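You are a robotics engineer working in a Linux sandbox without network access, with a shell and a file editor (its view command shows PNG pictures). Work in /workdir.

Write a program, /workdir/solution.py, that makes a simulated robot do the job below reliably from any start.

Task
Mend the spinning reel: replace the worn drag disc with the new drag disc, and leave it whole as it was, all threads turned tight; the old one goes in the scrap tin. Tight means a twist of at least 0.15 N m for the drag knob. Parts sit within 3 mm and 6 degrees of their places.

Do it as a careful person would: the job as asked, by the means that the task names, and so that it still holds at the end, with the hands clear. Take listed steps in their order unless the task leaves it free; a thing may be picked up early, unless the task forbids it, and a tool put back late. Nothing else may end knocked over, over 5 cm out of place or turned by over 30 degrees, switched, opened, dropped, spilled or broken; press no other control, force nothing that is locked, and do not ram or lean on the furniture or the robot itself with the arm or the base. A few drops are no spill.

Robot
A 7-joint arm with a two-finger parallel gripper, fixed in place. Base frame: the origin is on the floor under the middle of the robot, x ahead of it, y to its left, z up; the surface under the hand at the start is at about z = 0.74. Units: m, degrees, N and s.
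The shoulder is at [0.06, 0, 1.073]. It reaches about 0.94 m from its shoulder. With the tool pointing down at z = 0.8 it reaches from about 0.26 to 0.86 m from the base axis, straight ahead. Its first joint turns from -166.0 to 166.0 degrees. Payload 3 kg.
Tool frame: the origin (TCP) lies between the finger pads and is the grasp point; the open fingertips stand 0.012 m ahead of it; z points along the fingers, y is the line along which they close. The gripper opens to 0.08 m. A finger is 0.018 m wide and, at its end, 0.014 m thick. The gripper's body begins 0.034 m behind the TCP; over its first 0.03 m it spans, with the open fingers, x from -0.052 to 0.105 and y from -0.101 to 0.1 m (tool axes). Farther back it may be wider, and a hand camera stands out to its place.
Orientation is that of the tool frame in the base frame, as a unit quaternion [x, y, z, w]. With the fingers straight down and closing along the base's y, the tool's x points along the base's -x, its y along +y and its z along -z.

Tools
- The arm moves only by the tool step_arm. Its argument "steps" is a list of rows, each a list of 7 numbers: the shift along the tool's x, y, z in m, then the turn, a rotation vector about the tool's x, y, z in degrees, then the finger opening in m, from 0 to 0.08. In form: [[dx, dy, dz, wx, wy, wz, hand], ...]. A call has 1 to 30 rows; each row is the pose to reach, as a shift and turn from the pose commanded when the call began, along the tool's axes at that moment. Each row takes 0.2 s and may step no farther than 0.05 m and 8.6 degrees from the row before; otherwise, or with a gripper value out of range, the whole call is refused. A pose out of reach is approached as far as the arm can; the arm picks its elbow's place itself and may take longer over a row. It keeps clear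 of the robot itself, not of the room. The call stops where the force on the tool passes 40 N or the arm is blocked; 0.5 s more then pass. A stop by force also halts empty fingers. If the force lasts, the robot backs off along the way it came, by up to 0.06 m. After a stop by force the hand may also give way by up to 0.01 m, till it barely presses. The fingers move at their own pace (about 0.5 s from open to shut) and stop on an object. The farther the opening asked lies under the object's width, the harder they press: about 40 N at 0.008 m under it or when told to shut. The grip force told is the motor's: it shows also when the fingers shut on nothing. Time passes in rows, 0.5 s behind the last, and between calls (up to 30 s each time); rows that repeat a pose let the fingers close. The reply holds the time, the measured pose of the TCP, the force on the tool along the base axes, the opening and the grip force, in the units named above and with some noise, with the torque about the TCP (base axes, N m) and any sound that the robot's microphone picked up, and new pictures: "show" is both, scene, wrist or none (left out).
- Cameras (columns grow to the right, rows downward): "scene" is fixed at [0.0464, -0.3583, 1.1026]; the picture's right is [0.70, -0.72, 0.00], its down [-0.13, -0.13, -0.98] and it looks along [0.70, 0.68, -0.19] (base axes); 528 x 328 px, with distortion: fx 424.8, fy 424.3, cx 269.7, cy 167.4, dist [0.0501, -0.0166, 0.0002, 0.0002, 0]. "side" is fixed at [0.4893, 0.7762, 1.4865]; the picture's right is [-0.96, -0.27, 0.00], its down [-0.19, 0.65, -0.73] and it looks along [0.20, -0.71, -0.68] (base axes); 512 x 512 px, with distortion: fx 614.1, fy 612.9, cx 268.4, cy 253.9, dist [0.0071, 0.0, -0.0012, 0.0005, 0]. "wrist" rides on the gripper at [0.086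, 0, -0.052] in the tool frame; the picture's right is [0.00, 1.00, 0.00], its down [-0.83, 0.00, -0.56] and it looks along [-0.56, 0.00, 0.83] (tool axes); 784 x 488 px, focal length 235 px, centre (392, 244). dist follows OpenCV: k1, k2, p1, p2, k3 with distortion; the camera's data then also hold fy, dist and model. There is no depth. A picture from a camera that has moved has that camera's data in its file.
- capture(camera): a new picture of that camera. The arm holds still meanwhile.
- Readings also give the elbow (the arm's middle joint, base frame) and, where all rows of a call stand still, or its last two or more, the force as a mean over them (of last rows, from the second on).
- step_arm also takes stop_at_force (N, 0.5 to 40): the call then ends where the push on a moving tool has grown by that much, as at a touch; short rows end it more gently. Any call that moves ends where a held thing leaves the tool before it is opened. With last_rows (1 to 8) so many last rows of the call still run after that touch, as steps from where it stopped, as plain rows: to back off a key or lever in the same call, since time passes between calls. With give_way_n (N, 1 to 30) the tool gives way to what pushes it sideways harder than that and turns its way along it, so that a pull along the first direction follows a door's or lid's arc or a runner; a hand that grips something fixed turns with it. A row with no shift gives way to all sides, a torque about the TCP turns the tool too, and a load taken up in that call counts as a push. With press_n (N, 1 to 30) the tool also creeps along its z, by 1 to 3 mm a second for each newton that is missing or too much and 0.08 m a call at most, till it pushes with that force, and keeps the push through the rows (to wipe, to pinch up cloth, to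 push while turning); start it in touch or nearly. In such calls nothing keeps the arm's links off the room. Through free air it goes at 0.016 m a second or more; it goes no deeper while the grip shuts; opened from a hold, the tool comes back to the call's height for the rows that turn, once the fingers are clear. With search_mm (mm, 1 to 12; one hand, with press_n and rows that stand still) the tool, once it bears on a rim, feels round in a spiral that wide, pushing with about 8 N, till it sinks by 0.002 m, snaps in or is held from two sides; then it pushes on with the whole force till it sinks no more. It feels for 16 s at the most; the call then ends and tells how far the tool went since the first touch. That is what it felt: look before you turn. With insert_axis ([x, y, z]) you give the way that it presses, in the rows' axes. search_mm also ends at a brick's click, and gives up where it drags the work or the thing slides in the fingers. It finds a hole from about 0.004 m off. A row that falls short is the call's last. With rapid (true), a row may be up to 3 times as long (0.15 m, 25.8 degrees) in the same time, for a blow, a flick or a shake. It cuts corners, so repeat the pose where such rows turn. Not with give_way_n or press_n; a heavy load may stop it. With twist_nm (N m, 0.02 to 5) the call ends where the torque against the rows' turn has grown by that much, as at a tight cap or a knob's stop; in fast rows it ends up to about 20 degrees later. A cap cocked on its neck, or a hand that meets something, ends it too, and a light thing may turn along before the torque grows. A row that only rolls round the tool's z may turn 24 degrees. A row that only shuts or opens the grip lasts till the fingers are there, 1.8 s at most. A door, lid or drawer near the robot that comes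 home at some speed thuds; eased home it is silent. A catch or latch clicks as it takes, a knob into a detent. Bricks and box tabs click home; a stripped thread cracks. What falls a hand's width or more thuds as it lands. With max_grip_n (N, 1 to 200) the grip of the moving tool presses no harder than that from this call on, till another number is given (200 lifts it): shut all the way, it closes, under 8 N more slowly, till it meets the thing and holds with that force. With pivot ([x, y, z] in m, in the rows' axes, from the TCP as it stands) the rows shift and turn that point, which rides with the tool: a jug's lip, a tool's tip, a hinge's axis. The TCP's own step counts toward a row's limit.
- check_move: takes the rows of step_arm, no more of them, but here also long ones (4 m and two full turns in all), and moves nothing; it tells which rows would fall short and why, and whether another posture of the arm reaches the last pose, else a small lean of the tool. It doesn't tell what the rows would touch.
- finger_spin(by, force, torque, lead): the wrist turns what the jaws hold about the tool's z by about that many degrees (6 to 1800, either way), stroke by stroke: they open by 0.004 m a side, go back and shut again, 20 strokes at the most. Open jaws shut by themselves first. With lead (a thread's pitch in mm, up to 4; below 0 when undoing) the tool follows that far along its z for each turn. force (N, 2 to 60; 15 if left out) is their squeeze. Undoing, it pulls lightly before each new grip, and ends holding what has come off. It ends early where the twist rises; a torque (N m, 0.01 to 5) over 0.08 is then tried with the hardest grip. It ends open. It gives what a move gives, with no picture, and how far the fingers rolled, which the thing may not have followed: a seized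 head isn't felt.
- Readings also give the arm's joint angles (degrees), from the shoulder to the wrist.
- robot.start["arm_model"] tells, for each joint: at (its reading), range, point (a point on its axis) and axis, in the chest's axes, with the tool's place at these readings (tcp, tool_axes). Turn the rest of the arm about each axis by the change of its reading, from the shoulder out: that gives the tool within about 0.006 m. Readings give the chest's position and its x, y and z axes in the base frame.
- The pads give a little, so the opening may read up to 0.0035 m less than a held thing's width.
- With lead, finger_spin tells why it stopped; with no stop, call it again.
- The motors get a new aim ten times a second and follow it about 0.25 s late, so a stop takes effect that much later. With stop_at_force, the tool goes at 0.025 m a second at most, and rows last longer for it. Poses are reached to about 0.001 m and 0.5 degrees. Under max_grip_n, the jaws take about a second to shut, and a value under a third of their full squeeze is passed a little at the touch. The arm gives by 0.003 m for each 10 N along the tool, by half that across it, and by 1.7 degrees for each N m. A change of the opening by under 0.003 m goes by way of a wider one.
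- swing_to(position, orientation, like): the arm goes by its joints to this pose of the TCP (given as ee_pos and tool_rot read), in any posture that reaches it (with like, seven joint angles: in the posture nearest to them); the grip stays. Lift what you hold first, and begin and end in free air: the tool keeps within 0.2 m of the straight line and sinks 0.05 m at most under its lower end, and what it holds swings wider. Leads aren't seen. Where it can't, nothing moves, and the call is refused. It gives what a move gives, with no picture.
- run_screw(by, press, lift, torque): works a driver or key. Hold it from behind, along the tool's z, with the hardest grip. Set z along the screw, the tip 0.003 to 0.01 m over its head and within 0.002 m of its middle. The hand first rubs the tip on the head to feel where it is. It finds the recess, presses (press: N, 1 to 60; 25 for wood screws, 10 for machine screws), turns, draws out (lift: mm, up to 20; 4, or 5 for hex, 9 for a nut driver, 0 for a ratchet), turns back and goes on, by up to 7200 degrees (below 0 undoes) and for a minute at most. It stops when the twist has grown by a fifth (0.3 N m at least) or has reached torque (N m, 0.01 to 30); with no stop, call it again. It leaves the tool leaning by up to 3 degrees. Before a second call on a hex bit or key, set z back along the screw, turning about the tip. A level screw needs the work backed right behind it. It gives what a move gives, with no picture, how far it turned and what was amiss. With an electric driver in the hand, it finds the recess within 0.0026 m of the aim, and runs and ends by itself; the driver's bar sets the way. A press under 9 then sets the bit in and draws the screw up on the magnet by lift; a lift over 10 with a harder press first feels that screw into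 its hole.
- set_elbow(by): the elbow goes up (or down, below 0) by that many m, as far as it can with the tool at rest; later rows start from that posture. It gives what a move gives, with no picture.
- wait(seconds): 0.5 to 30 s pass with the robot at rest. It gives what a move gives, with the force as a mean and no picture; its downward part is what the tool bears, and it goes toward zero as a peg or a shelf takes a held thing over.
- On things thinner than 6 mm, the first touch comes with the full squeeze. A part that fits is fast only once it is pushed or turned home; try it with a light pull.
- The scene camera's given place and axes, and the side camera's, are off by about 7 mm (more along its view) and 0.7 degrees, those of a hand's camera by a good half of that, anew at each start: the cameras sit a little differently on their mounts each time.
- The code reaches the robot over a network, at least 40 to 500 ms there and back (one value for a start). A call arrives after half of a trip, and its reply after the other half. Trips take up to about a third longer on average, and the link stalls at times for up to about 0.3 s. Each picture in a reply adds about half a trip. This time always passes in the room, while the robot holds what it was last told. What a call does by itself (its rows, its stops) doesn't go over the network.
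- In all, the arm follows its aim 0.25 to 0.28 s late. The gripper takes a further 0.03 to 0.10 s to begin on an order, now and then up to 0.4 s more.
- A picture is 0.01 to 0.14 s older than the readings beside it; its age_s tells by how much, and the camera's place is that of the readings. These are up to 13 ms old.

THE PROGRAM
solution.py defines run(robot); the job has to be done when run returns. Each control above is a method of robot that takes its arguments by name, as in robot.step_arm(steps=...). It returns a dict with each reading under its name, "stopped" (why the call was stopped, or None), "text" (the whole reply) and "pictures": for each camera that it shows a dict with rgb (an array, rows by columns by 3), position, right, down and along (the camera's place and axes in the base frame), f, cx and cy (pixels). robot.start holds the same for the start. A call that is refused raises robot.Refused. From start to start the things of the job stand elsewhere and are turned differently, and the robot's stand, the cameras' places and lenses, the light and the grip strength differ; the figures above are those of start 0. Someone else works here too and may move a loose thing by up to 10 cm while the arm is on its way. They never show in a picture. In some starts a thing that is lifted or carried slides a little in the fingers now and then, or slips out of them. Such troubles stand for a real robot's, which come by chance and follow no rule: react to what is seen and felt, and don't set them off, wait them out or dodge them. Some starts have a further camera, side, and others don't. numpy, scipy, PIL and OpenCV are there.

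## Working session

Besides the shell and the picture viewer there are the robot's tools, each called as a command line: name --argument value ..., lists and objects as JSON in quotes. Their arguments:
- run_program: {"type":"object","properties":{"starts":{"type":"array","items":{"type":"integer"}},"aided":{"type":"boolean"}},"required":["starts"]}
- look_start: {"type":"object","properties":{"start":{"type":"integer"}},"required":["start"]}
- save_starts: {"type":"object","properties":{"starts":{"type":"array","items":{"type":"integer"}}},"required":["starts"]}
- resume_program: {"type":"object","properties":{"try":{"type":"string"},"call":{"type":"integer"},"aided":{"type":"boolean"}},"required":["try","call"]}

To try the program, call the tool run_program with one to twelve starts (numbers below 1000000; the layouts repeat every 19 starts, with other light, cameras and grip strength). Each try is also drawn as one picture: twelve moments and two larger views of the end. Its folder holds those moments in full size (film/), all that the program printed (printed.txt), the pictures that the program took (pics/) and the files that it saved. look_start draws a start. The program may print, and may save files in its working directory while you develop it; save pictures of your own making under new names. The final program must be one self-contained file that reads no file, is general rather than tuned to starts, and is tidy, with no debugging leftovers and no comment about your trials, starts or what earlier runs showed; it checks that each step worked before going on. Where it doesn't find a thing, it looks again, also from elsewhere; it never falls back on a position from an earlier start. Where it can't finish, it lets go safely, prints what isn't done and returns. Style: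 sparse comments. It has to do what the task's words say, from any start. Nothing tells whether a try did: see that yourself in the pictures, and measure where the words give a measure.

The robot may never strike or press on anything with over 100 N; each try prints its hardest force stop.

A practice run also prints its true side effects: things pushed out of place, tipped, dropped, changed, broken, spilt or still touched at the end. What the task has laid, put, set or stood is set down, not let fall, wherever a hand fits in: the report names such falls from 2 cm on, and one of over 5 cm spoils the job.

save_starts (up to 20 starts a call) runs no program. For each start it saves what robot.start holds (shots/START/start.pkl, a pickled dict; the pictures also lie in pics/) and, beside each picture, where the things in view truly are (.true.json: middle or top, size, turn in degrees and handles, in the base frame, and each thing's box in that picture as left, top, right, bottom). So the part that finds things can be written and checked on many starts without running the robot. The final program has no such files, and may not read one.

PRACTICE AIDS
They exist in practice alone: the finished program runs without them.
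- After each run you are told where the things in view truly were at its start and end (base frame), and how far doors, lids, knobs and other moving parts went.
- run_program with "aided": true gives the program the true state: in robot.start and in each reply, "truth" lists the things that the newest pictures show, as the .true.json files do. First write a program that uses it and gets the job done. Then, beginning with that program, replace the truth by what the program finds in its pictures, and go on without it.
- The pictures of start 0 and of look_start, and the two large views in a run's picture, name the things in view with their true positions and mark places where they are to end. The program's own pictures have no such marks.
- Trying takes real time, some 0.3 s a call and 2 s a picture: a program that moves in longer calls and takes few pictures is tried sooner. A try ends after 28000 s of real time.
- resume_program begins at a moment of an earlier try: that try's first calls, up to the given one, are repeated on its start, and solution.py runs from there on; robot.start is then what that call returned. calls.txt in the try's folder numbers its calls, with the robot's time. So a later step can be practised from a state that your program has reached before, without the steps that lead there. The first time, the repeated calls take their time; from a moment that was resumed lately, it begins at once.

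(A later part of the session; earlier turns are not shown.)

```bash
cd /workdir/dev; cat p3_vision.py p4_find.py
```

```text
def ring(radius, z, n=48):
    a = np.linspace(0, 2 * np.pi, n, endpoint=False)
    return np.c_[radius * np.cos(a), radius * np.sin(a), np.full(n, z)]


def drum(radius, z0, z1):
    return np.vstack([ring(radius, z0), ring(radius, z1)])


def box(x, y, z):
    return np.array([[a, b, c] for a in x for b in y for c in z], float)


def attitudes(tilts, step, span=360, spin=0):
    return [turn(UP, yaw) @ turn([1, 0, 0], tilt) @ turn(UP, spin) for tilt in tilts for yaw in range(0, span, step)]


def camera_of(picture):
    axes = np.array([picture[k] for k in ("right", "down", "along")], float).T
    return Pose(np.array(picture["position"], float), Rotation.from_matrix(axes).as_matrix())


class View:
    """A picture with its camera; mount is the hand camera's pose on the tool."""

    def __init__(self, picture, mount=None, tool=None, gap=0.0):
        self.rgb = np.asarray(picture["rgb"], np.float32)
        self.given = camera_of(picture)
        self.focal = np.array([picture["f"], picture.get("fy", picture["f"])])
        self.middle = np.array([picture["cx"], picture["cy"]]) - 0.5
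        self.radial = picture.get("dist", [0, 0])[:2]
        self.size = np.array(self.rgb.shape[1::-1])
        self.mount, self.tool, self.gap = mount, tool, gap
        self.cache = {}

    @property
    def camera(self):
        return self.tool @ self.mount if self.tool else self.given

    def project(self, points):
        q = self.camera.local(points)
        xy = q[..., :2] / np.maximum(q[..., 2:], 1e-3)
        r2 = np.minimum((xy ** 2).sum(-1, keepdims=True), 1.0)
        return xy * (1 + self.radial[0] * r2 + self.radial[1] * r2 ** 2) * self.focal + self.middle

    def on_plane(self, uv, z):
        camera = self.camera
        xy = (np.atleast_2d(uv) - self.middle) / self.focal
        rays = np.c_[xy, np.ones(len(xy))] @ camera.R.T
        return camera.p + rays * ((z - camera.p[2]) / np.minimum(rays[:, 2:], -1e-3))

    def inside(self, uv, margin=3):
        return ((uv >= margin) & (uv < self.size - 1 - margin)).all(-1)

    def channel(self, name):
        if name not in self.cache:
            r, g, b = np.moveaxis(self.rgb, 2, 0)
            self.cache[name] = {"blue": lambda: (b - r)[..., None],
                                "green": lambda: (g - (r + b) / 2)[..., None],
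                                "colour": lambda: np.sqrt(self.rgb + 4) * 10}[name]()
        return self.cache[name]

    def fingers(self):
        """Picture outlines of the gripper."""
        if self.tool is None:
            return []
        solids = [box([-0.02, 0.016], [-0.1, 0.1], [-0.04, -0.034])]
        for side in (-1, 1):
            y = side * (self.gap / 2 + np.array([0, 0.015, 0.008, 0.028]))
            solids.append(box([-0.0095, 0.0095], y[:2], [-0.009, 0.0125]))
            solids.append(np.vstack([box([-0.0095, 0.0095], y[:2], [-0.005]), box([-0.012, 0.012], y[2:], [-0.034])]))
        return [hull(self.project(self.tool(s)))[1] for s in solids]


def hull(uv):
    order = cv2.convexHull(uv.astype(np.float32), returnPoints=False)[:, 0]
    return order, uv[order]


def outward(polygon):
    sides = np.roll(polygon, -1, 0) - polygon
    lengths = np.maximum(np.linalg.norm(sides, axis=1), 1e-9)
    return np.c_[sides[:, 1], -sides[:, 0]] / lengths[:, None], lengths


def beyond(uv, polygon):
    """How far pixels lie outside a convex polygon."""
    normals, _ = outward(polygon)
    return (uv @ normals.T - (polygon * normals).sum(1)).max(1)


@dataclass
class Edges:
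    """Points on a thing's edges, their picture normals and the sign of the outward change (0: any)."""
    points: np.ndarray
    normals: np.ndarray
    signs: np.ndarray

    def only(self, keep):
        return Edges(self.points[keep], self.normals[keep], self.signs[keep])

    @staticmethod
    def join(parts):
        return Edges(*(np.concatenate([getattr(e, k) for e in parts]) for k in ("points", "normals", "signs")))


def rim(view, pose, solid, sign, spacing=1.5):
    """The outline of a convex solid, and its polygon in the picture."""
    order, polygon = hull(view.project(pose(solid)))
    normals, lengths = outward(polygon)
    ends = np.r_[0, np.cumsum(lengths)]
    along = np.linspace(0, ends[-1], int(np.clip(ends[-1] / spacing, 8, 600)), endpoint=False)
    side = np.searchsorted(ends, along, side="right") - 1
    share = ((along - ends[side]) / lengths[side])[:, None]
    points = solid[order[side]] * (1 - share) + solid[np.roll(order, -1)[side]] * share
    return Edges(points, normals[side], np.full(len(side), float(sign))), polygon


def clear_of(view, pose, edges, polygons, margin):
    uv = view.project(pose(edges.points))
    keep = view.inside(uv)
    for polygon in polygons:
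        keep &= beyond(uv, polygon) > margin
    return edges.only(keep)


def seek(view, channel, uv, edges, reach):
    """The subpixel offset and strength of the best edge along each normal."""
    steps = np.arange(-reach - 1.5, reach + 1.51, 0.5)
    at = uv[:, None] + steps[None, :, None] * edges.normals[:, None]
    image = view.channel(channel)
    profile = np.stack([map_coordinates(image[..., c], [at[..., 1], at[..., 0]], order=1, mode="nearest")
                        for c in range(image.shape[2])], -1)
    slope = (profile[:, 4:] + profile[:, 3:-1] - profile[:, 1:-3] - profile[:, :-4]) / 3
    signs = edges.signs[:, None]
    strength = np.where(signs == 0, np.sqrt((slope ** 2).mean(-1)), signs * slope.mean(-1))
    steps = steps[2:-2]
    left, mid, right = strength[:, :-2], strength[:, 1:-1], strength[:, 2:]
    peaks = np.where((mid >= left) & (mid >= right), np.maximum(mid, 0), 0)
    best = (np.sqrt(peaks) * np.exp(-0.5 * (steps[1:-1] / reach) ** 2)).argmax(1)
    rows = np.arange(len(uv))
    a, b, c = left[rows, best], mid[rows, best], right[rows, best]
    shift = np.clip(0.5 * (c - a) / np.maximum(2 * b - a - c, 1e-6), -0.5, 0.5)
    return steps[1:-1][best] + 0.5 * shift, peaks[rows, best]


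def align(cues, place, sigma, reaches):
    """Finds the changes that lay model edges on the pictures' edges.

    cues are (view, model) pairs, place(d) gives each cue's pose, sigma says how large each change may be.
    Returns the changes and the share of each cue's edges that was found.
    """
    x = np.zeros(len(sigma))
    shares = [0.0] * len(cues)
    for reach in reaches:
        marks = []
        for i, ((view, model), pose) in enumerate(zip(cues, place(x * sigma))):
            edges = model.edges(view, pose)
            uv = view.project(pose(edges.points))
            offset, strength = seek(view, model.channel, uv, edges, reach)
            weight = np.clip((strength - 1.5) / 6, 0, 1)
            marks.append((edges, uv + offset[:, None] * edges.normals, weight))
            shares[i] = float((weight * (np.abs(offset) < 1)).sum() / max(len(offset), 20))
        scale = max(0.4, reach / 4)

        def misfit(x):
            out = [x]
            for (view, _), pose, (edges, found, weight) in zip(cues, place(x * sigma), marks):
                e = ((view.project(pose(edges.points)) - found) * edges.normals).sum(1) / scale
                out.append(0.6 * weight * np.sign(e) * np.sqrt(np.log1p(e ** 2)))
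            return np.concatenate(out)

        x = least_squares(misfit, x, diff_step=None, method="lm", max_nfev=8 * (len(x) + 1)).x
    return x * sigma, shares


class Mat:
    """Origin: the middle of its top; x across it, away from the robot."""
    channel = "blue"
    half = MAT_HALF - 0.0003
    top = box([-half[0], half[0]], [-half[1], half[1]], [-0.0007])

    def edges(self, view, pose):
        edges, _ = rim(view, pose, self.top, -1, spacing=4)
        outer = np.abs(edges.points[:, :2]) > self.half - 1e-6
        eye = pose.local(view.camera.p)[:2]
        flank_seen = (outer & (eye * np.sign(edges.points[:, :2]) > MAT_HALF)).any(1)
        return clear_of(view, pose, edges.only(~flank_seen), view.fingers(), 8)


class Spool:
    """The green line wound on it. Origin: the middle of the spool's top."""
    channel = "green"
    lip = drum(0.0228, -0.0046, -0.002)
    line = drum(0.0213, -0.023, -0.004)

    def edges(self, view, pose):
        lip, lip_polygon = rim(view, pose, self.lip, 1)
        line, line_polygon = rim(view, pose, self.line, -1)
        lip = lip.only(beyond(view.project(pose(lip.points)), line_polygon) < -2)
        both = Edges.join([lip, clear_of(view, pose, line, [lip_polygon], 2)])
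        return clear_of(view, pose, both, view.fingers(), 3)


class Disc:
    """Three washers with two dark grooves between them. Origin: its middle; z along its hole."""
    channel = "colour"
    radius, height = 0.014, 0.012
    body = drum(radius, -height / 2, height / 2)
    face, hole = ring(radius, 0.006), ring(0.0033, 0.006, 24)
    grooves = [(ring(0.014, z), sign) for z, sign in ((0.0036, -1), (0.0012, 1), (-0.0012, -1), (-0.0036, 1))]
    solids = [body]
    rests = [np.eye(3)] + attitudes([15, 30, 50, 70], 30) + attitudes([90], 12, 180)

    def edges(self, view, pose):
        flip = np.array([1, 1, 1 if pose.local(view.camera.p)[2] > 0 else -1])
        body, body_polygon = rim(view, pose, self.body, 0)
        face, face_polygon = rim(view, pose, self.face * flip, 0)
        parts = [body, rim(view, pose, self.hole * flip, 0, spacing=1.0)[0]]
        for line, sign in [(self.face, 0)] + self.grooves:
            edges, _ = rim(view, pose, line * flip, sign, spacing=3.0)
            towards = pose.local(view.camera.p) - edges.points
            facing = (towards[:, :2] * edges.points[:, :2]).sum(1) / np.linalg.norm(towards, axis=1) / self.radius
            parts.append(edges.only(facing > 0.3))
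        return clear_of(view, pose, Edges.join(parts), view.fingers(), 1)


class Knob:
    """A round foot with a flat ridge along x. Origin: its middle; z up its thread."""
    channel = "colour"
    radius, height = 0.017, 0.022
    foot = np.vstack([ring(0.0152, -0.011), drum(0.0168, -0.0093, -0.0048), ring(0.0152, -0.0031)])
    ridge = np.vstack([c + np.vstack([drum(0.0018, -0.003, 0.0088)[::4], ring(0.0013, 0.01, 12), ring(0, 0.0105, 1)])
                       for c in box([-0.0147, 0.0147], [-0.0037, 0.0037], [0])])
    solids = [foot, ridge]
    rests = (attitudes([0, 180], 15, 180) + attitudes([100, 122], 15) + attitudes([90], 15, spin=90)
             + [R for spin in (0, 45, 90, 135) for R in attitudes([22], 45, spin=spin)])

    def edges(self, view, pose):
        foot, foot_polygon = rim(view, pose, self.foot, 1)
        ridge, ridge_polygon = rim(view, pose, self.ridge, 1)
        both = [clear_of(view, pose, foot, [ridge_polygon], 1), clear_of(view, pose, ridge, [foot_polygon], 1)]
        return clear_of(view, pose, Edges.join(both), view.fingers(), 1)


MAT, SPOOL, DISC, KNOB = Mat(), Spool(), Disc(), Knob()


def calibrate(views, mat, spool):
    """Fits the hand camera's mount, the mat and the spool to views from several sides."""
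    mount = views[0].mount
    first = Pose(mount.p, mount.R)

    def place(d):
        moved = first.nudged(d, first.R)
        mount.p, mount.R = moved.p, moved.R
        return [mat.nudged(np.r_[d[6:9], 0, 0, d[9]], np.eye(3)),
                spool.nudged(np.r_[d[10:12], d[8], 0, 0, 0], np.eye(3))] * len(views)

    sigma = np.r_[[0.004] * 3, [0.008] * 3, 0.01, 0.01, 0.0005, 0.03, 0.01, 0.01]
    d, shares = align([(v, m) for v in views for m in (MAT, SPOOL)], place, sigma, (12, 8, 5, 3, 2, 2))
    return *place(d)[:2], min(np.mean(shares[0::2]), np.mean(shares[1::2]))


def fit(model, views, pose, sigma, reaches=(4, 3, 2, 2), frame=np.eye(3)):
    """Refines a pose; sigma bounds its three shifts (m) and three turns (radians) along the frame's axes."""
    d, shares = align([(v, model) for v in views], lambda d: [pose.nudged(d, frame)] * len(views),
                      np.array(sigma, float), reaches)
    return pose.nudged(d, frame), float(np.mean(shares))


def top_down(view, image, middle, reach, cell):
    """Lays a picture on the level plane through middle. Returns the cells' places, values and which are seen."""
    steps = np.arange(-reach, reach, cell)
    grid = middle + np.stack(np.broadcast_arrays(steps[None], steps[:, None], 0.0), -1)
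    uv = view.project(grid).astype(np.float32)
    seen = view.inside(uv) & (view.camera.local(grid)[..., 2] > 0.02)
    for polygon in view.fingers():
        seen &= ~covered(view, [polygon], uv)
    return grid, cv2.remap(image.astype(np.float32), uv, None, cv2.INTER_LINEAR), seen


def covered(view, polygons, uv):
    mask = np.zeros(view.rgb.shape[:2], np.uint8)
    for polygon in polygons:
        cv2.fillConvexPoly(mask, np.round(np.clip(polygon, -5000, 5000)).astype(np.int32), 1)
    return cv2.remap(mask, uv, None, cv2.INTER_NEAREST) > 0


def find_rectangle(view, mask, middle, reach, half, cell):
    """The pose of a level rectangle that the mask fills, with x away from the robot, and how well it does."""
    grid, plan, seen = top_down(view, mask, middle, reach, cell)
    n = int(1.3 * np.hypot(*half) / cell)
    offsets = np.stack(np.meshgrid(*[np.arange(-n, n + 1) * cell] * 2), -1)
    best, pose = -np.inf, None
    for heading in range(0, 180, 3):
        out = (np.abs(offsets @ turn(UP, heading)[:2, :2]) - half).max(-1)
        inner, band = out < 0, (out >= 0) & (out < half[0] / 4)
        score = cv2.filter2D(plan * seen, -1, inner / inner.sum() - band / band.sum(), borderType=cv2.BORDER_CONSTANT)
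        if score.max() > best:
            best, p = score.max(), grid[np.unravel_index(score.argmax(), score.shape)]
            pose = Pose(p, turn(UP, bearing(p) + wrap(heading - bearing(p), 180)))
    return pose, float(best)


def find_mat(view):
    r, g, b = np.moveaxis(cv2.blur(view.rgb, (3, 3)), 2, 0)
    blue = (b > 1.05 * r + 2) & (b > 0.92 * g)
    pose, score = find_rectangle(view, blue, np.array([0.3, 0, MAT_Z]), 0.9, MAT_HALF, 0.005)
    return pose if score > 0.4 else None


def find_tin(view, mat):
    r, g, b = np.moveaxis(view.rgb, 2, 0)
    red = (r > 1.6 * g + 5) & (r - g > 4 * (g - b))
    pose, score = find_rectangle(view, red, mat.p + 0.012 * UP, 0.35, np.full(2, TIN_HALF), 0.0025)
    return Pose(at_height(pose.p, mat.p[2]), pose.R) if score > 0.55 else None


def find_spool(view, mat):
    r, g, b = np.moveaxis(view.rgb, 2, 0)
    green = (g > 1.1 * r + 3) & (g > 1.3 * b + 3)
    grid, plan, seen = top_down(view, green, mat.p + (SPOOL_RISE - 0.013) * UP, 0.2, 0.002)
    on_mat = (np.abs(mat.local(grid)[..., :2]) < MAT_HALF).all(-1)
    score = cv2.GaussianBlur(plan * (seen & on_mat), None, 4)
    if score.max() < 0.15:
        return None
    flank = grid[np.unravel_index(score.argmax(), score.shape)]
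    guess = flank + 0.02 * unit((flank - view.camera.p) * FLAT) + 0.013 * UP
    return search(SPOOL, [view], guess, [mat.R], [0.015, 0.015, 0])[0][1]


def edge_maps(view, channel):
    """How clearly an edge shows at each pixel: rising along each of 16 ways, then of either sign."""
    key = channel + " edges"
    if key not in view.cache:
        image = cv2.GaussianBlur(view.channel(channel), None, 0.8).reshape(*view.rgb.shape[:2], -1)
        dy, dx = np.gradient(image, axis=(0, 1))
        slopes = [2 * (x * dx + y * dy) for x, y, _ in ring(1, 0, 16).tolist()]
        sizes = [np.sqrt((s ** 2).mean(-1)) for s in slopes]
        along = np.array([s.mean(-1) for s in slopes] + sizes)
        across = np.array((sizes[4:] + sizes[:4]) * 2)
        clarity = np.clip((along - 1.5) / 6, 0, 1) * np.clip(1.3 - 2 * across / np.maximum(along, 1), 0, 1)
        view.cache[key] = np.pad((255 * clarity).astype(np.uint8), ((0, 0), (PAD, PAD), (PAD, PAD)))
    return view.cache[key]


def search(model, views, middle, turns, spread):
    """Tries each orientation at all places near middle. Returns (score, pose) for each, the best first."""
    axes = [np.arange(-s, s + 1e-6, 0.001) for s in spread]
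    places = middle + np.stack(np.meshgrid(*axes), -1).reshape(-1, 3)
    shifts = [np.round(v.project(places) - v.project(middle)).astype(int).clip(-PAD, PAD) for v in views]
    found = []
    for R in turns:
        pose, total = Pose(middle, R), np.zeros(len(places))
        for view, shift in zip(views, shifts):
            edges = model.edges(view, pose)
            low = shift.min(0)
            windows = sliding_window_view(edge_maps(view, model.channel), np.ptp(shift, axis=0)[::-1] + 1, (1, 2))
            u, v = (np.round(view.project(pose(edges.points))).astype(int) + low + PAD).T
            way = np.round(np.arctan2(edges.normals[:, 1], edges.normals[:, 0]) * 8 / np.pi).astype(int)
            way = (way + 8 * (edges.signs < 0)) % 16 + 16 * (edges.signs == 0)
            score = windows[way, v, u].sum(0) / 255 / max(len(u), 20)
            total += score[shift[:, 1] - low[1], shift[:, 0] - low[0]] / len(views)
        found.append((total.max(), Pose(places[total.argmax()], R)))
    return sorted(found, key=lambda f: -f[0])


def tints(rgb):
    """Warmth, greenness and brightness, as logarithms."""
    r, g, b = np.moveaxis(np.log(rgb + 6), -1, 0)
    return np.stack([r - b, g - (r + b) / 2, (r + g + b) / 3], -1)


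def tint_within(view, pose, solid):
    mask = np.zeros(view.rgb.shape[:2], np.uint8)
    cv2.fillConvexPoly(mask, np.round(hull(view.project(pose(solid)))[1]).astype(np.int32), 1)
    return np.median(tints(view.rgb[mask > 0]), 0) if mask.any() else np.full(3, 9.0)


def find_spots(view, likeness, middle, hidden):
    """Places where something of a part's size and colour stands out, as (score, place), the best first."""
    cell = 0.002
    grid, plan, seen = top_down(view, tints(view.rgb), middle, 0.55, cell)
    seen &= ~covered(view, hidden, view.project(grid).astype(np.float32))
    seen &= np.linalg.norm(grid - view.camera.p, axis=-1) < 0.55
    plan = cv2.GaussianBlur(plan, None, 0.005 / cell)
    differences = [np.linalg.norm((plan - np.roll(plan, np.round(way[:2] / cell).astype(int), (0, 1))) * [2, 5, 1], axis=-1)
                   for way in ring(0.032, 0, 8)]
    score = np.minimum(np.sort(differences, axis=0)[:4].mean(0), 1.5) * likeness(plan) * seen
    peaks = (score == cv2.dilate(score, np.ones((17, 17)))) & (score > 0.15)
    return sorted(zip(score[peaks], grid[peaks]), key=lambda s: -s[0])
```

```bash
cd /workdir/dev; cat p5_room.py p6_job.py
```

```text
@dataclass
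class Block:
    """A box, grown sideways by radius."""
    pose: Pose
    half: np.ndarray
    radius: float

    def distance(self, points):
        q = np.abs(self.pose.local(points)) - self.half
        side = np.linalg.norm(np.maximum(q[..., :2], 0), axis=-1) + np.minimum(q[..., :2].max(-1), 0) - self.radius
        return np.hypot(np.maximum(side, 0), np.maximum(q[..., 2], 0)) + np.minimum(np.maximum(side, q[..., 2]), 0)

    def outline(self, view):
        corners = box(*np.c_[-self.half, self.half])
        return hull(view.project(self.pose(np.vstack([c + ring(self.radius, 0, 12) for c in corners]))))[1]


def block(frame, x, y, z, radius=0.0):
    low, high = np.array([x, y, z], float).T
    return Block(Pose(frame((low + high) / 2), frame.R), (high - low) / 2, radius)


def nearest(blocks, points):
    return min(float(b.distance(points).min()) for b in blocks)


def skin(x, y, z, spacing):
    points = box(*[np.linspace(a, b, int(np.ceil((b - a) / spacing)) + 1) for a, b in (x, y, z)])
    return points[((points == points.min(0)) | (points == points.max(0))).any(1)]


def gripper_body():
    """The palm, which tapers towards its ends, the camera and the flange."""
    palm = skin((-1, 1), (-8, 8), (-3, 2), 0.5) * [1, 0.101 / 8, 0.012] + [0, 0, -0.064]
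    palm[:, 0] *= np.interp(np.abs(palm[:, 1]), [0.028, 0.101], [0.052, 0.02])
    return np.vstack([palm, skin((-0.015, 0.015), (-0.09, 0.09), (-0.035, -0.034), 0.015),
                      skin((0.05, 0.105), (-0.025, 0.025), (-0.085, -0.034), 0.013),
                      *[ring(0.055, z, 16) for z in np.arange(-0.27, -0.1, 0.02)]])


GRIPPER_BODY = gripper_body()
WRIST = np.vstack([ring(0.056, z, 16) for z in np.arange(-0.05, 0.131, 0.02)])


def gripper_points(opening):
    finger = np.vstack([skin((-0.009, 0.009), (0, 0.014), (-0.008, 0.012), 0.005),
                        box([-0.0105, 0, 0.0105], [0.02], [-0.016]), box([-0.0105, 0, 0.0105], [0.025], [-0.026])])
    finger[:, 1] += opening / 2
    return np.vstack([finger, finger * [1, -1, 1], GRIPPER_BODY])


@dataclass
class Part:
    """A loose part: tint is its colour against the mat's, seat its middle's height over the spool."""
    name: str
    model: object
    tint: tuple
    seat: float
    pose: Pose = None

    @property
    def points(self):
        return np.vstack(self.model.solids)

    @property
    def upright(self):
        return tilt_of(self.pose.R[:, 2]) < 7


@dataclass
class Grasp:
    """A tool pose and opening, the least and most gap of a good grip, and the tool's axes for setting the part down.

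    A straight grasp holds the part upright and is fit for mounting it.
    """
    tool: Pose
    opening: float
    gaps: tuple
    release: np.ndarray
    straight: bool

    @property
    def hover(self):
        return Pose(self.tool.p - HOVER * self.tool.R[:, 2], self.tool.R)


class Room:
    """What stands round the reel, for keeping the hand clear of it."""

    def __init__(self, shoulder, mat, spool, parts):
        self.shoulder, self.mat, self.spool, self.parts = shoulder, mat, spool, parts
        self.tin = None

    @property
    def heading(self):
        return bearing(self.mat.R[:, 0])

    @property
    def travel_z(self):
        return self.spool.p[2] + 0.068

    def floors(self):
        blocks = [block(self.mat, (-2, 2), (-2, 2), (-0.1, -0.01)),
                  block(self.mat, *np.c_[-MAT_HALF, MAT_HALF], (-0.05, 0)),
                  block(self.spool, (-0.045, 0.095), (-0.055, 0.055), (-0.18, -0.132)),
                  block(self.spool, (-0.016, 0.016), (-0.016, 0.016), (-0.01, 0))]
        if self.tin:
            blocks.append(block(self.tin, (-TIN_HALF, TIN_HALF), (-TIN_HALF, TIN_HALF), (-0.04, 0.004)))
        return blocks

    def floor_z(self, points, margin=0.0):
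        """The height of what lies under each point."""
        heights = [np.where((abs(b.pose.local(points)[..., :2]) < b.half[:2] + margin).all(-1), b.pose.p[2] + b.half[2], 0)
                   for b in self.floors()]
        return np.max(heights, 0)

    def reel(self):
        """Body and spool, rotor and bail, shaft, crank, rod and foot."""
        return [block(self.spool, (0, 0), (0, 0), (-0.115, -0.003), 0.024),
                block(self.spool, (0, 0), (0, 0), (-0.062, -0.018), 0.04),
                block(self.spool, (0, 0), (0, 0), (0, SHAFT_RISE), 0.003),
                block(self.spool, (-0.044, 0.003), (0.012, 0.047), (-0.106, -0.088)),
                block(self.spool, (-0.049, -0.032), (0.045, 0.0725), (-0.11, -0.094)),
                block(self.spool, (0.07, 0.07), (0, 0), (-0.132, -0.018), 0.012),
                block(self.spool, (0, 0.07), (-0.008, 0.008), (-0.09, -0.04))]

    def leaflet(self):
        foot = Pose(self.mat(np.array([MAT_HALF[0], 0, -0.01])), self.mat.R @ turn([0, 1, 0], 35))
        return block(foot, (0.01, 0.1), (-0.26, 0.26), (0, 0.33))

    def obstacles(self, but=None):
        blocks = self.reel() + [self.leaflet(), block(self.mat, (-0.03, -0.03), (0.14, 0.14), (0, 0.007), 0.002)]
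        for quarter in range(4 if self.tin else 0):
            wall = Pose(self.tin.p, self.tin.R @ turn(UP, 90 * quarter))
            blocks.append(block(wall, (TIN_HALF - 0.003, TIN_HALF), (-TIN_HALF, TIN_HALF), (0, TIN_HEIGHT)))
        for part in self.parts:
            if part is not but and part.pose:
                half = part.model.height / 2
                blocks.append(block(part.pose, (0, 0), (0, 0), (-half, half), part.model.radius))
        return blocks

    def wrist(self, tool):
        """The middle of the wrist, with z along its bending axis."""
        down = tool.R[:, 2]
        left = unit(np.cross(tool.p - self.shoulder, down))
        ahead = np.cross(down, left)
        return Pose(tool.p - 0.207 * down - 0.088 * ahead, np.c_[down, -ahead, left])

    def swept(self, tools, points):
        return np.vstack([tool(points) for tool in tools] + [self.wrist(tool)(WRIST) for tool in tools])

    def clearance(self, tools, points, but=None):
        return nearest(self.obstacles(but) + self.floors(), self.swept(tools, points))

    def reachable(self, tool):
        return np.linalg.norm(self.wrist(tool).p - self.shoulder) < 0.708 and abs(wrist_angle(tool)) < 150

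    def in_sight(self, eye, p):
        ray = np.linspace(p + 0.025 * unit(eye - p), eye, 40)
        return nearest(self.reel() + [self.leaflet()], ray) > 0.008

    def on_shaft(self, pose):
        return apart(pose.p, self.spool.p) < 0.008 and pose.p[2] > self.spool.p[2]

    def in_tin(self, pose):
        q = self.tin.local(pose.p)
        return (np.abs(q[:2]) < TIN_HALF - 0.012).all() and q[2] < 0.02

    def in_the_way(self, pose):
        return pose.p[2] > self.mat.p[2] + 0.06 or apart(pose.p, self.tin.p) < 0.07

    def grasps(self, part):
        """Ways to hold a part, each with its cost. A leaning or rough one only serves to lay it elsewhere."""
        pose, axis = part.pose, part.pose.R[:, 2]
        level = abs(axis[2]) > 0.98
        middle = pose.p - 0.006 * axis * (part.model is KNOB) + (0.0075 if level else 0.003) * UP
        if part.model is KNOB and part.upright:
            for yaw, margin in product(bearing(pose.R[:, 0]) + np.array([0, 180]), (0.016, 0.007)):
                R = pointing_down(yaw)
                yield -0.5 * margin, Grasp(Pose(pose.p + 0.011 * UP, R), RIDGE_WIDTH + margin, RIDGE_GAPS, R, True)
        first = bearing(pose.R[:, 1] if level else axis)
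        for yaw, lean in product(first + np.arange(0, 360, 15), (0, 10, 18, 24, 30, -12, -24, -36, -48)):
            R = pointing_down(yaw, lean)
            width = np.ptp(part.points @ pose.R.T @ R[:, 1])
            firm = abs(axis @ R[:, 1]) < 0.1
            slant = np.degrees(np.arctan2(axis @ turn(UP, yaw)[:, 0], axis[2]))
            slant = wrap(slant, 180) if part.model is DISC else slant
            release = np.clip(lean + slant, *LEANS) if firm else lean
            for margin, back in product((0.016, 0.007), (0, 0.007, 0.013)):
                straight = part.model is DISC and part.upright and not lean and not back
                cost = (0.02 * (not straight) + 0.1 * (not firm) + 3 * back - 0.5 * margin + 1e-4 * abs(lean)
                        + 5e-4 * abs(lean + slant - release) + 1e-5 * abs(wrap(yaw - self.heading)))
                away = R[:, 0] * FLAT * np.sign(R[:, 0] @ ((pose.p - self.spool.p) * FLAT))
                gaps = (width - (0.004 if firm and not back else 0.02), width + 0.0025)
                tool = Pose(middle + back * unit(away), R)
                yield cost, Grasp(tool, width + margin, gaps, pointing_down(yaw, release), straight)

    def grasp(self, part):
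        """The best way to take a part, or None."""
        obstacles = self.obstacles(but=part)
        best, best_cost = None, np.inf
        for cost, grasp in sorted(self.grasps(part), key=lambda option: option[0]):
            if cost > best_cost:
                break
            points = gripper_points(grasp.opening)
            placed = grasp.tool(points)
            rise = max((self.floor_z(placed, 0.003) + 0.0012 - placed[:, 2]).max(), 0)
            grasp.tool = grasp.tool.shifted(rise * UP)
            if rise > 0.006 or not self.reachable(grasp.tool):
                continue
            room = nearest(obstacles, self.swept([grasp.tool, grasp.hover], points))
            cost += 2 * rise + 5 * max(0.011 - room, 0)
            if room > 0.001 and cost < best_cost:
                best, best_cost = grasp, cost
        return best


class Worker:
    """Looks, travels, picks up and sets down."""

    def __init__(self, robot):
        self.robot, self.hand = robot, Hand(robot)
        self.knob = Part("drag knob", KNOB, (0.5, -0.02, -1.0), 0.023)
        self.worn = Part("worn disc", DISC, (1.15, -0.12, -0.6), 0.006)
        self.new = Part("new disc", DISC, (0.5, 0.0, 0.5), 0.006)
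        self.room = self.mount = self.mat_tint = None
        self.load = self.held = self.grasp = None

    def look(self):
        self.hand.wait(0.5)
        picture = self.robot.capture(camera="wrist")["pictures"]["wrist"]
        return View(picture, self.mount, self.hand.pose, self.hand.gap)

    def look_from(self, tool):
        self.travel(tool)
        return self.look()

    def hand_points(self):
        points = gripper_points(max(self.hand.gap, self.hand.opening))
        return np.vstack([points, self.held(self.load.points[::3])]) if self.hand.holding else points

    def route(self, goal):
        """Waypoints of the shortest way that keeps clear; at worst it leads over everything."""
        start, room, points = self.hand.aim, self.room, self.hand_points()
        needed = min(0.02, 0.9 * room.clearance([start], points), 0.9 * room.clearance([goal], points))

        def over(share, R):
            p = start.p + share * (goal.p - start.p)
            return Pose(at_height(p, max(p[2], room.travel_z)), R)

        def backed(tool):
            return tool.shifted(tool.R[:, 2] * max(room.travel_z - tool.p[2], 0) / tool.R[2, 2])

        descending = start.p[2] > goal.p[2]
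        ways = [[]] + [[over(s, goal.R) if descending else over(1 - s, start.R)] for s in (0.3, 0.6, 1)]
        ways += [[over(0, start.R), over(1, goal.R)], [over(0, start.R), backed(goal)], [backed(start), over(1, goal.R)]]
        for way in ways[3 if self.hand.holding and goal.p[2] > start.p[2] + 0.06 else 0:]:
            stops = [start, *way, goal]
            paths = [Path(a, b) for a, b in zip(stops, stops[1:])]
            if all(room.clearance(path.samples(), points) >= needed for path in paths):
                return stops[1:]
        return [backed(start), backed(goal), goal]

    def travel(self, goal):
        for stop in self.route(goal) if self.room else [goal]:
            path = Path(self.hand.aim, stop)
            if (path.length > 0.001 or path.angle > 0.5) and self.hand.move(stop):
                raise Blocked

    def find_mat(self):
        start = self.robot.start
        views = (View(start["pictures"][name]) for name in ("wrist", "scene", "side") if name in start["pictures"])
        sweep = (self.look_from(Pose(turn(UP, a) @ [0.45, 0, 1.15], pointing_down(a))) for a in (0, 45, -45, 90, -90))
        for view in chain(views, sweep):
            mat = find_mat(view)
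            if mat:
                yield mat

    def survey(self):
        """Finds the mat and the reel and learns how the hand camera sits."""
        start = self.robot.start
        given = tool_of(start).relative(camera_of(start["pictures"]["wrist"]))
        self.mount = given
        for rough in self.find_mat():
            heading, ahead = bearing(rough.R[:, 0]), rough.R[:, 0]
            self.mount = Pose(given.p, given.R)
            views = [self.look_from(Pose(rough.p - 0.075 * ahead + 0.3 * UP, pointing_down(heading)))]
            mat = find_mat(views[0])
            spool = mat and find_spool(views[0], mat)
            if not spool:
                continue
            for back, up, yaw, lean in ((0.02, 0.06, 0, 25), (0, 0.07, 80, 0), (0, 0.07, -80, 0), (0, 0.07, 0, 0)):
                views.append(self.look_from(Pose(spool.p - back * ahead + up * UP, pointing_down(heading + yaw, lean))))
            mat, spool, share = calibrate(views, mat, spool)
            if share > 0.6:
                shoulder = np.add(start["chest position"], start["arm_model"]["point"][1])
                self.room = Room(shoulder, mat, Pose(spool.p, mat.R), [self.knob, self.worn, self.new])
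                self.mat_tint = tint_within(views[0], mat, box(*np.c_[-MAT_HALF, MAT_HALF], [0]))
                self.room.tin = find_tin(views[0], mat)
                return views
        raise Failed("the reel was not found")

    def overviews(self):
        """Pictures of the whole place, from one side after the other."""
        for ahead, left, yaw in ((-0.08, 0, 0), (-0.06, 0.12, -50), (-0.06, -0.12, 50), (-0.25, 0, 0),
                                 (0, 0.1, -100), (0, -0.1, 100), (-0.18, 0.25, 0), (-0.18, -0.25, 0)):
            tool = Pose(self.room.mat(np.array([ahead, left, 0.28])), pointing_down(self.room.heading + yaw))
            if self.room.reachable(tool):
                yield self.look_from(tool)

    def locate_spool(self, view):
        spool, share = fit(SPOOL, [view], self.room.spool, (0.002, 0.002, 1e-5, 1e-5, 1e-5, 1e-5))
        if share < 0.5:
            views = self.overviews()
            guesses = (find_spool(view, self.room.mat) for view in views)
            spool = next((guess for guess in guesses if guess), None)
            if not spool:
                raise Failed("the reel was lost from sight")
            views = [self.look_from(Pose(spool.p + 0.07 * UP, pointing_down(self.room.heading + a))) for a in (50, 0)]
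            spool, _ = fit(SPOOL, views, spool, (0.004, 0.004, 1e-5, 1e-5, 1e-5, 1e-5), (8, 5, 3, 2))
        for part in self.room.parts:
            if part.pose and self.room.on_shaft(part.pose):
                part.pose = part.pose.shifted(spool.p - self.room.spool.p)
        self.room.spool = spool
        return share >= 0.5

    def locate_tin(self):
        for view in self.overviews():
            tin = find_tin(view, self.room.mat)
            if tin:
                self.room.tin = tin
                return
        raise Failed("the scrap tin was not found")

    def tin_is_there(self, view):
        last, tin = self.room.tin, find_tin(view, self.room.mat)
        if tin:
            self.room.tin = tin
        else:
            self.locate_tin()
        return bool(tin) and apart(tin.p, last.p) < 0.015

    def likeness(self, part, tint):
        off = (tint - self.mat_tint - part.tint) / [0.3, 0.12, 0.8]
        return np.exp(-0.5 * (off ** 2).sum(-1))

    def viewpoints(self, p):
        """Two tool poses that see a place well, from different sides."""
        room, points, options = self.room, self.hand_points(), []
        for yaw in room.heading + np.arange(-90, 181, 30):
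            for height in (p[2] + 0.08, p[2] + 0.13, room.travel_z):
                tool = Pose(at_height(p, height) - 0.02 * turn(UP, yaw)[:, 0], pointing_down(yaw))
                if not room.reachable(tool):
                    tool = Pose(tool.p - 0.07 * unit(p * FLAT), tool.R)
                if room.reachable(tool) and room.clearance([tool], points) > 0.02:
                    if room.in_sight(tool(self.mount.p), p):
                        options.append((height + 1e-4 * abs(wrap(yaw - room.heading)), yaw, tool))
                    break
        pairs = [(a[0] + b[0] + 5e-4 * abs(abs(a[1] - b[1]) - 60), a[2], b[2]) for a, b in combinations(options, 2)]
        return min(pairs, key=lambda pair: pair[0])[1:] if pairs else []

    def recognise(self, part, views, p):
        """The part's pose if it lies near p, from pictures taken from different sides."""
        model, fits = part.model, []
        for _, pose in search(model, views, p, model.rests, [0.016, 0.016, 0.011])[:5]:
            pose = search(model, views, pose.p, [pose.R], [0.004] * 3)[0][1]
            fits.append(fit(model, views, pose, [0.002] * 3 + [0.15] * 3))
        pose, share = max(fits, key=lambda f: f[1])
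        tint = np.mean([tint_within(view, pose, part.points) for view in views], 0)
        rivals = [other for other in self.room.parts if other is not part and other.model is model]
        if share < 0.4 or self.likeness(part, tint) < max([0.1] + [self.likeness(other, tint) for other in rivals]):
            return None
        return self.rested(part, pose)

    def rested(self, part, pose):
        """Stands a nearly upright part exactly on what lies under it."""
        R = pose.R @ np.diag([1, -1, -1]) if part.model is DISC and pose.R[2, 2] < 0 else pose.R
        z = self.room.floor_z(pose.p) + part.model.height / 2
        if self.room.on_shaft(pose):
            z = self.room.spool.p[2] + part.seat
        if tilt_of(R[:, 2]) < 7 and abs(pose.p[2] - z) < 0.002:
            return Pose(at_height(pose.p, z), turn(UP, bearing(R[:, 0])))
        return Pose(pose.p, R)

    def leads(self, part, last):
        """Places where the part may be, the likeliest first."""
        room = self.room
        if last:
            yield last.p
        tried = []
        for view in self.overviews():
            hidden = [b.outline(view) for b in room.reel() + [room.leaflet()]]
            spots = find_spots(view, lambda tint: self.likeness(part, tint), room.mat.p + 0.003 * UP, hidden)
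            others = [other.pose.p for other in room.parts if other.pose]
            fresh = [p for _, p in spots if all(apart(p, q) > 0.015 for q in tried + others)]
            for p in fresh[:2]:
                tried.append(p)
                yield p
            if all(apart(room.spool.p, q) > 0.001 for q in tried):
                tried.append(room.spool.p)
                yield room.spool.p + (part.seat + 0.006) * UP

    def locate(self, part):
        last, part.pose = part.pose, None
        for p in chain(self.leads(part, last), self.leads(part, None)):
            views = [self.look_from(tool) for tool in self.viewpoints(p)]
            part.pose = self.recognise(part, views, p) if views else None
            if part.pose:
                return
        raise Failed(f"the {part.name} was not found")

    def still_there(self, part):
        """Looks again from close by and corrects the part's place."""
        view = self.look()
        pose = search(part.model, [view], part.pose.p, [part.pose.R], [0.004, 0.004, 0])[0][1]
        lean = 1e-5 if part.upright else 0.05
        pose, share = fit(part.model, [view], pose, (0.002, 0.002, 0.0002, lean, lean, 0.1))
        if share > 0.33:
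            part.pose = pose
        return share > 0.33

    def take(self, part, grasp):
        """Goes to a located part and shuts the fingers on it; tells whether that worked."""
        hand, planned = self.hand, part.pose
        hand.opening = grasp.opening
        self.travel(grasp.hover)
        for stage in range(3):
            if not self.still_there(part):
                break
            twist = wrap(bearing(part.pose.R[:, 0]) - bearing(planned.R[:, 0]), 180) * (grasp.gaps == RIDGE_GAPS)
            goal = Pose(grasp.tool.p + (part.pose.p - planned.p) * FLAT, turn(UP, twist) @ grasp.tool.R)
            if stage and apart(goal.p, hand.pose.p) < 0.0006 * stage:
                self.load, self.held = part, hand.pose.relative(part.pose)
                self.held.p[1] = 0
                if hand.grip(*grasp.gaps):
                    part.pose = None
                    return True
                hand.open(grasp.opening)
                break
            if hand.move(goal, 0.003, stop_at_force=4):
                break
        hand.move(grasp.hover, 0.01)
        return False

    def measure_held(self, view):
        """Updates where the load sits in the fingers; it slides mostly along them."""
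        tool, model = view.tool, self.load.model
        pose = tool @ self.held
        slides = [fit(model, [view], pose.shifted(d * tool.R[:, 2]), (0.0004, 0.0003, 0.002, 0.01, 0.02, 0.02),
                      (3, 2, 2), tool.R) for d in (0, 0.003, 0.006, 0.009)]
        pose, share = max(slides, key=lambda f: f[1])
        if share > 0.3:
            self.held = tool.relative(pose)
        return share > 0.3

    def pick(self, part):
        """Ends with the part upright in a hand that points straight down."""
        hand = self.hand
        for _ in range(10):
            if hand.holding:
                if self.grasp.straight:
                    return
                self.set_down(self.grasp.release)
            self.locate(part)
            grasp = self.grasp = self.room.grasp(part)
            if not grasp:
                raise Failed(f"the {part.name} lies where the fingers cannot take it")
            on_shaft = self.room.on_shaft(part.pose)
            if not self.take(part, grasp):
                continue
            if on_shaft:
                hand.rise(0.027, 0.002, stop_at_force=5)
            else:
                hand.move(hand.aim.shifted(grasp.hover.p - grasp.tool.p), 0.01)
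        raise Failed(f"the {part.name} could not be picked up")

    def resting_pose(self, p, R):
        """The tool pose at which the load, with its middle over p, touches what lies there."""
        tool = Pose(p - R @ self.held.p, R)
        return tool.shifted((self.room.floor_z(p) - (tool @ self.held)(self.load.points)[:, 2].min()) * UP)

    def lower_and_release(self, rest, opening):
        """Feels the load down from over its place and lets go; tells whether it got that far."""
        hand = self.hand
        body = rest(gripper_points(opening))
        deepest = max((self.room.floor_z(body) + 0.001 - body[:, 2]).max(), -0.003)
        hand.move(rest.shifted(0.012 * UP), 0.004, stop_at_force=4)
        hand.move(rest.shifted(deepest * UP), 0.001, stop_at_force=2.5)
        arrived = hand.pose.p[2] < rest.p[2] + max(deepest, 0) + 0.007
        if arrived:
            self.load.pose = hand.pose @ self.held
            hand.open(opening)
        hand.move(hand.aim.shifted(-HOVER * hand.aim.R[:, 2]), 0.01)
        return arrived

    def set_down(self, R):
        """Sets the load on a free place of the table in front of the mat."""
        room, options = self.room, []
        opening = self.hand.gap + 0.018
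        points = gripper_points(opening + 0.02)
        others = [other.pose.p for other in room.parts if other.pose] + ([room.tin.p] if room.tin else [])
        for ahead, left, spin in product((-0.18, -0.22), np.arange(-0.15, 0.16, 0.05), range(0, 360, 45)):
            p = room.mat(np.array([ahead, left, 0]))
            rest = self.resting_pose(p, turn(UP, spin) @ R)
            if room.reachable(rest) and all(apart(p, q) > 0.09 for q in others):
                path = Path(self.hand.aim, rest)
                options.append((path.length + 5e-4 * path.angle, rest))
        tried = []
        for _, rest in sorted(options, key=lambda option: option[0]):
            over = rest.shifted(0.025 * UP)
            if any(apart(rest.p, q) < 0.06 for q in tried) or nearest(room.obstacles(), room.swept([rest], points)) < 0.02:
                continue
            self.travel(over)
            if self.lower_and_release(rest, opening):
                return
            tried.append(rest.p)
        raise Failed(f"there is no free place for the {self.load.name}")
```

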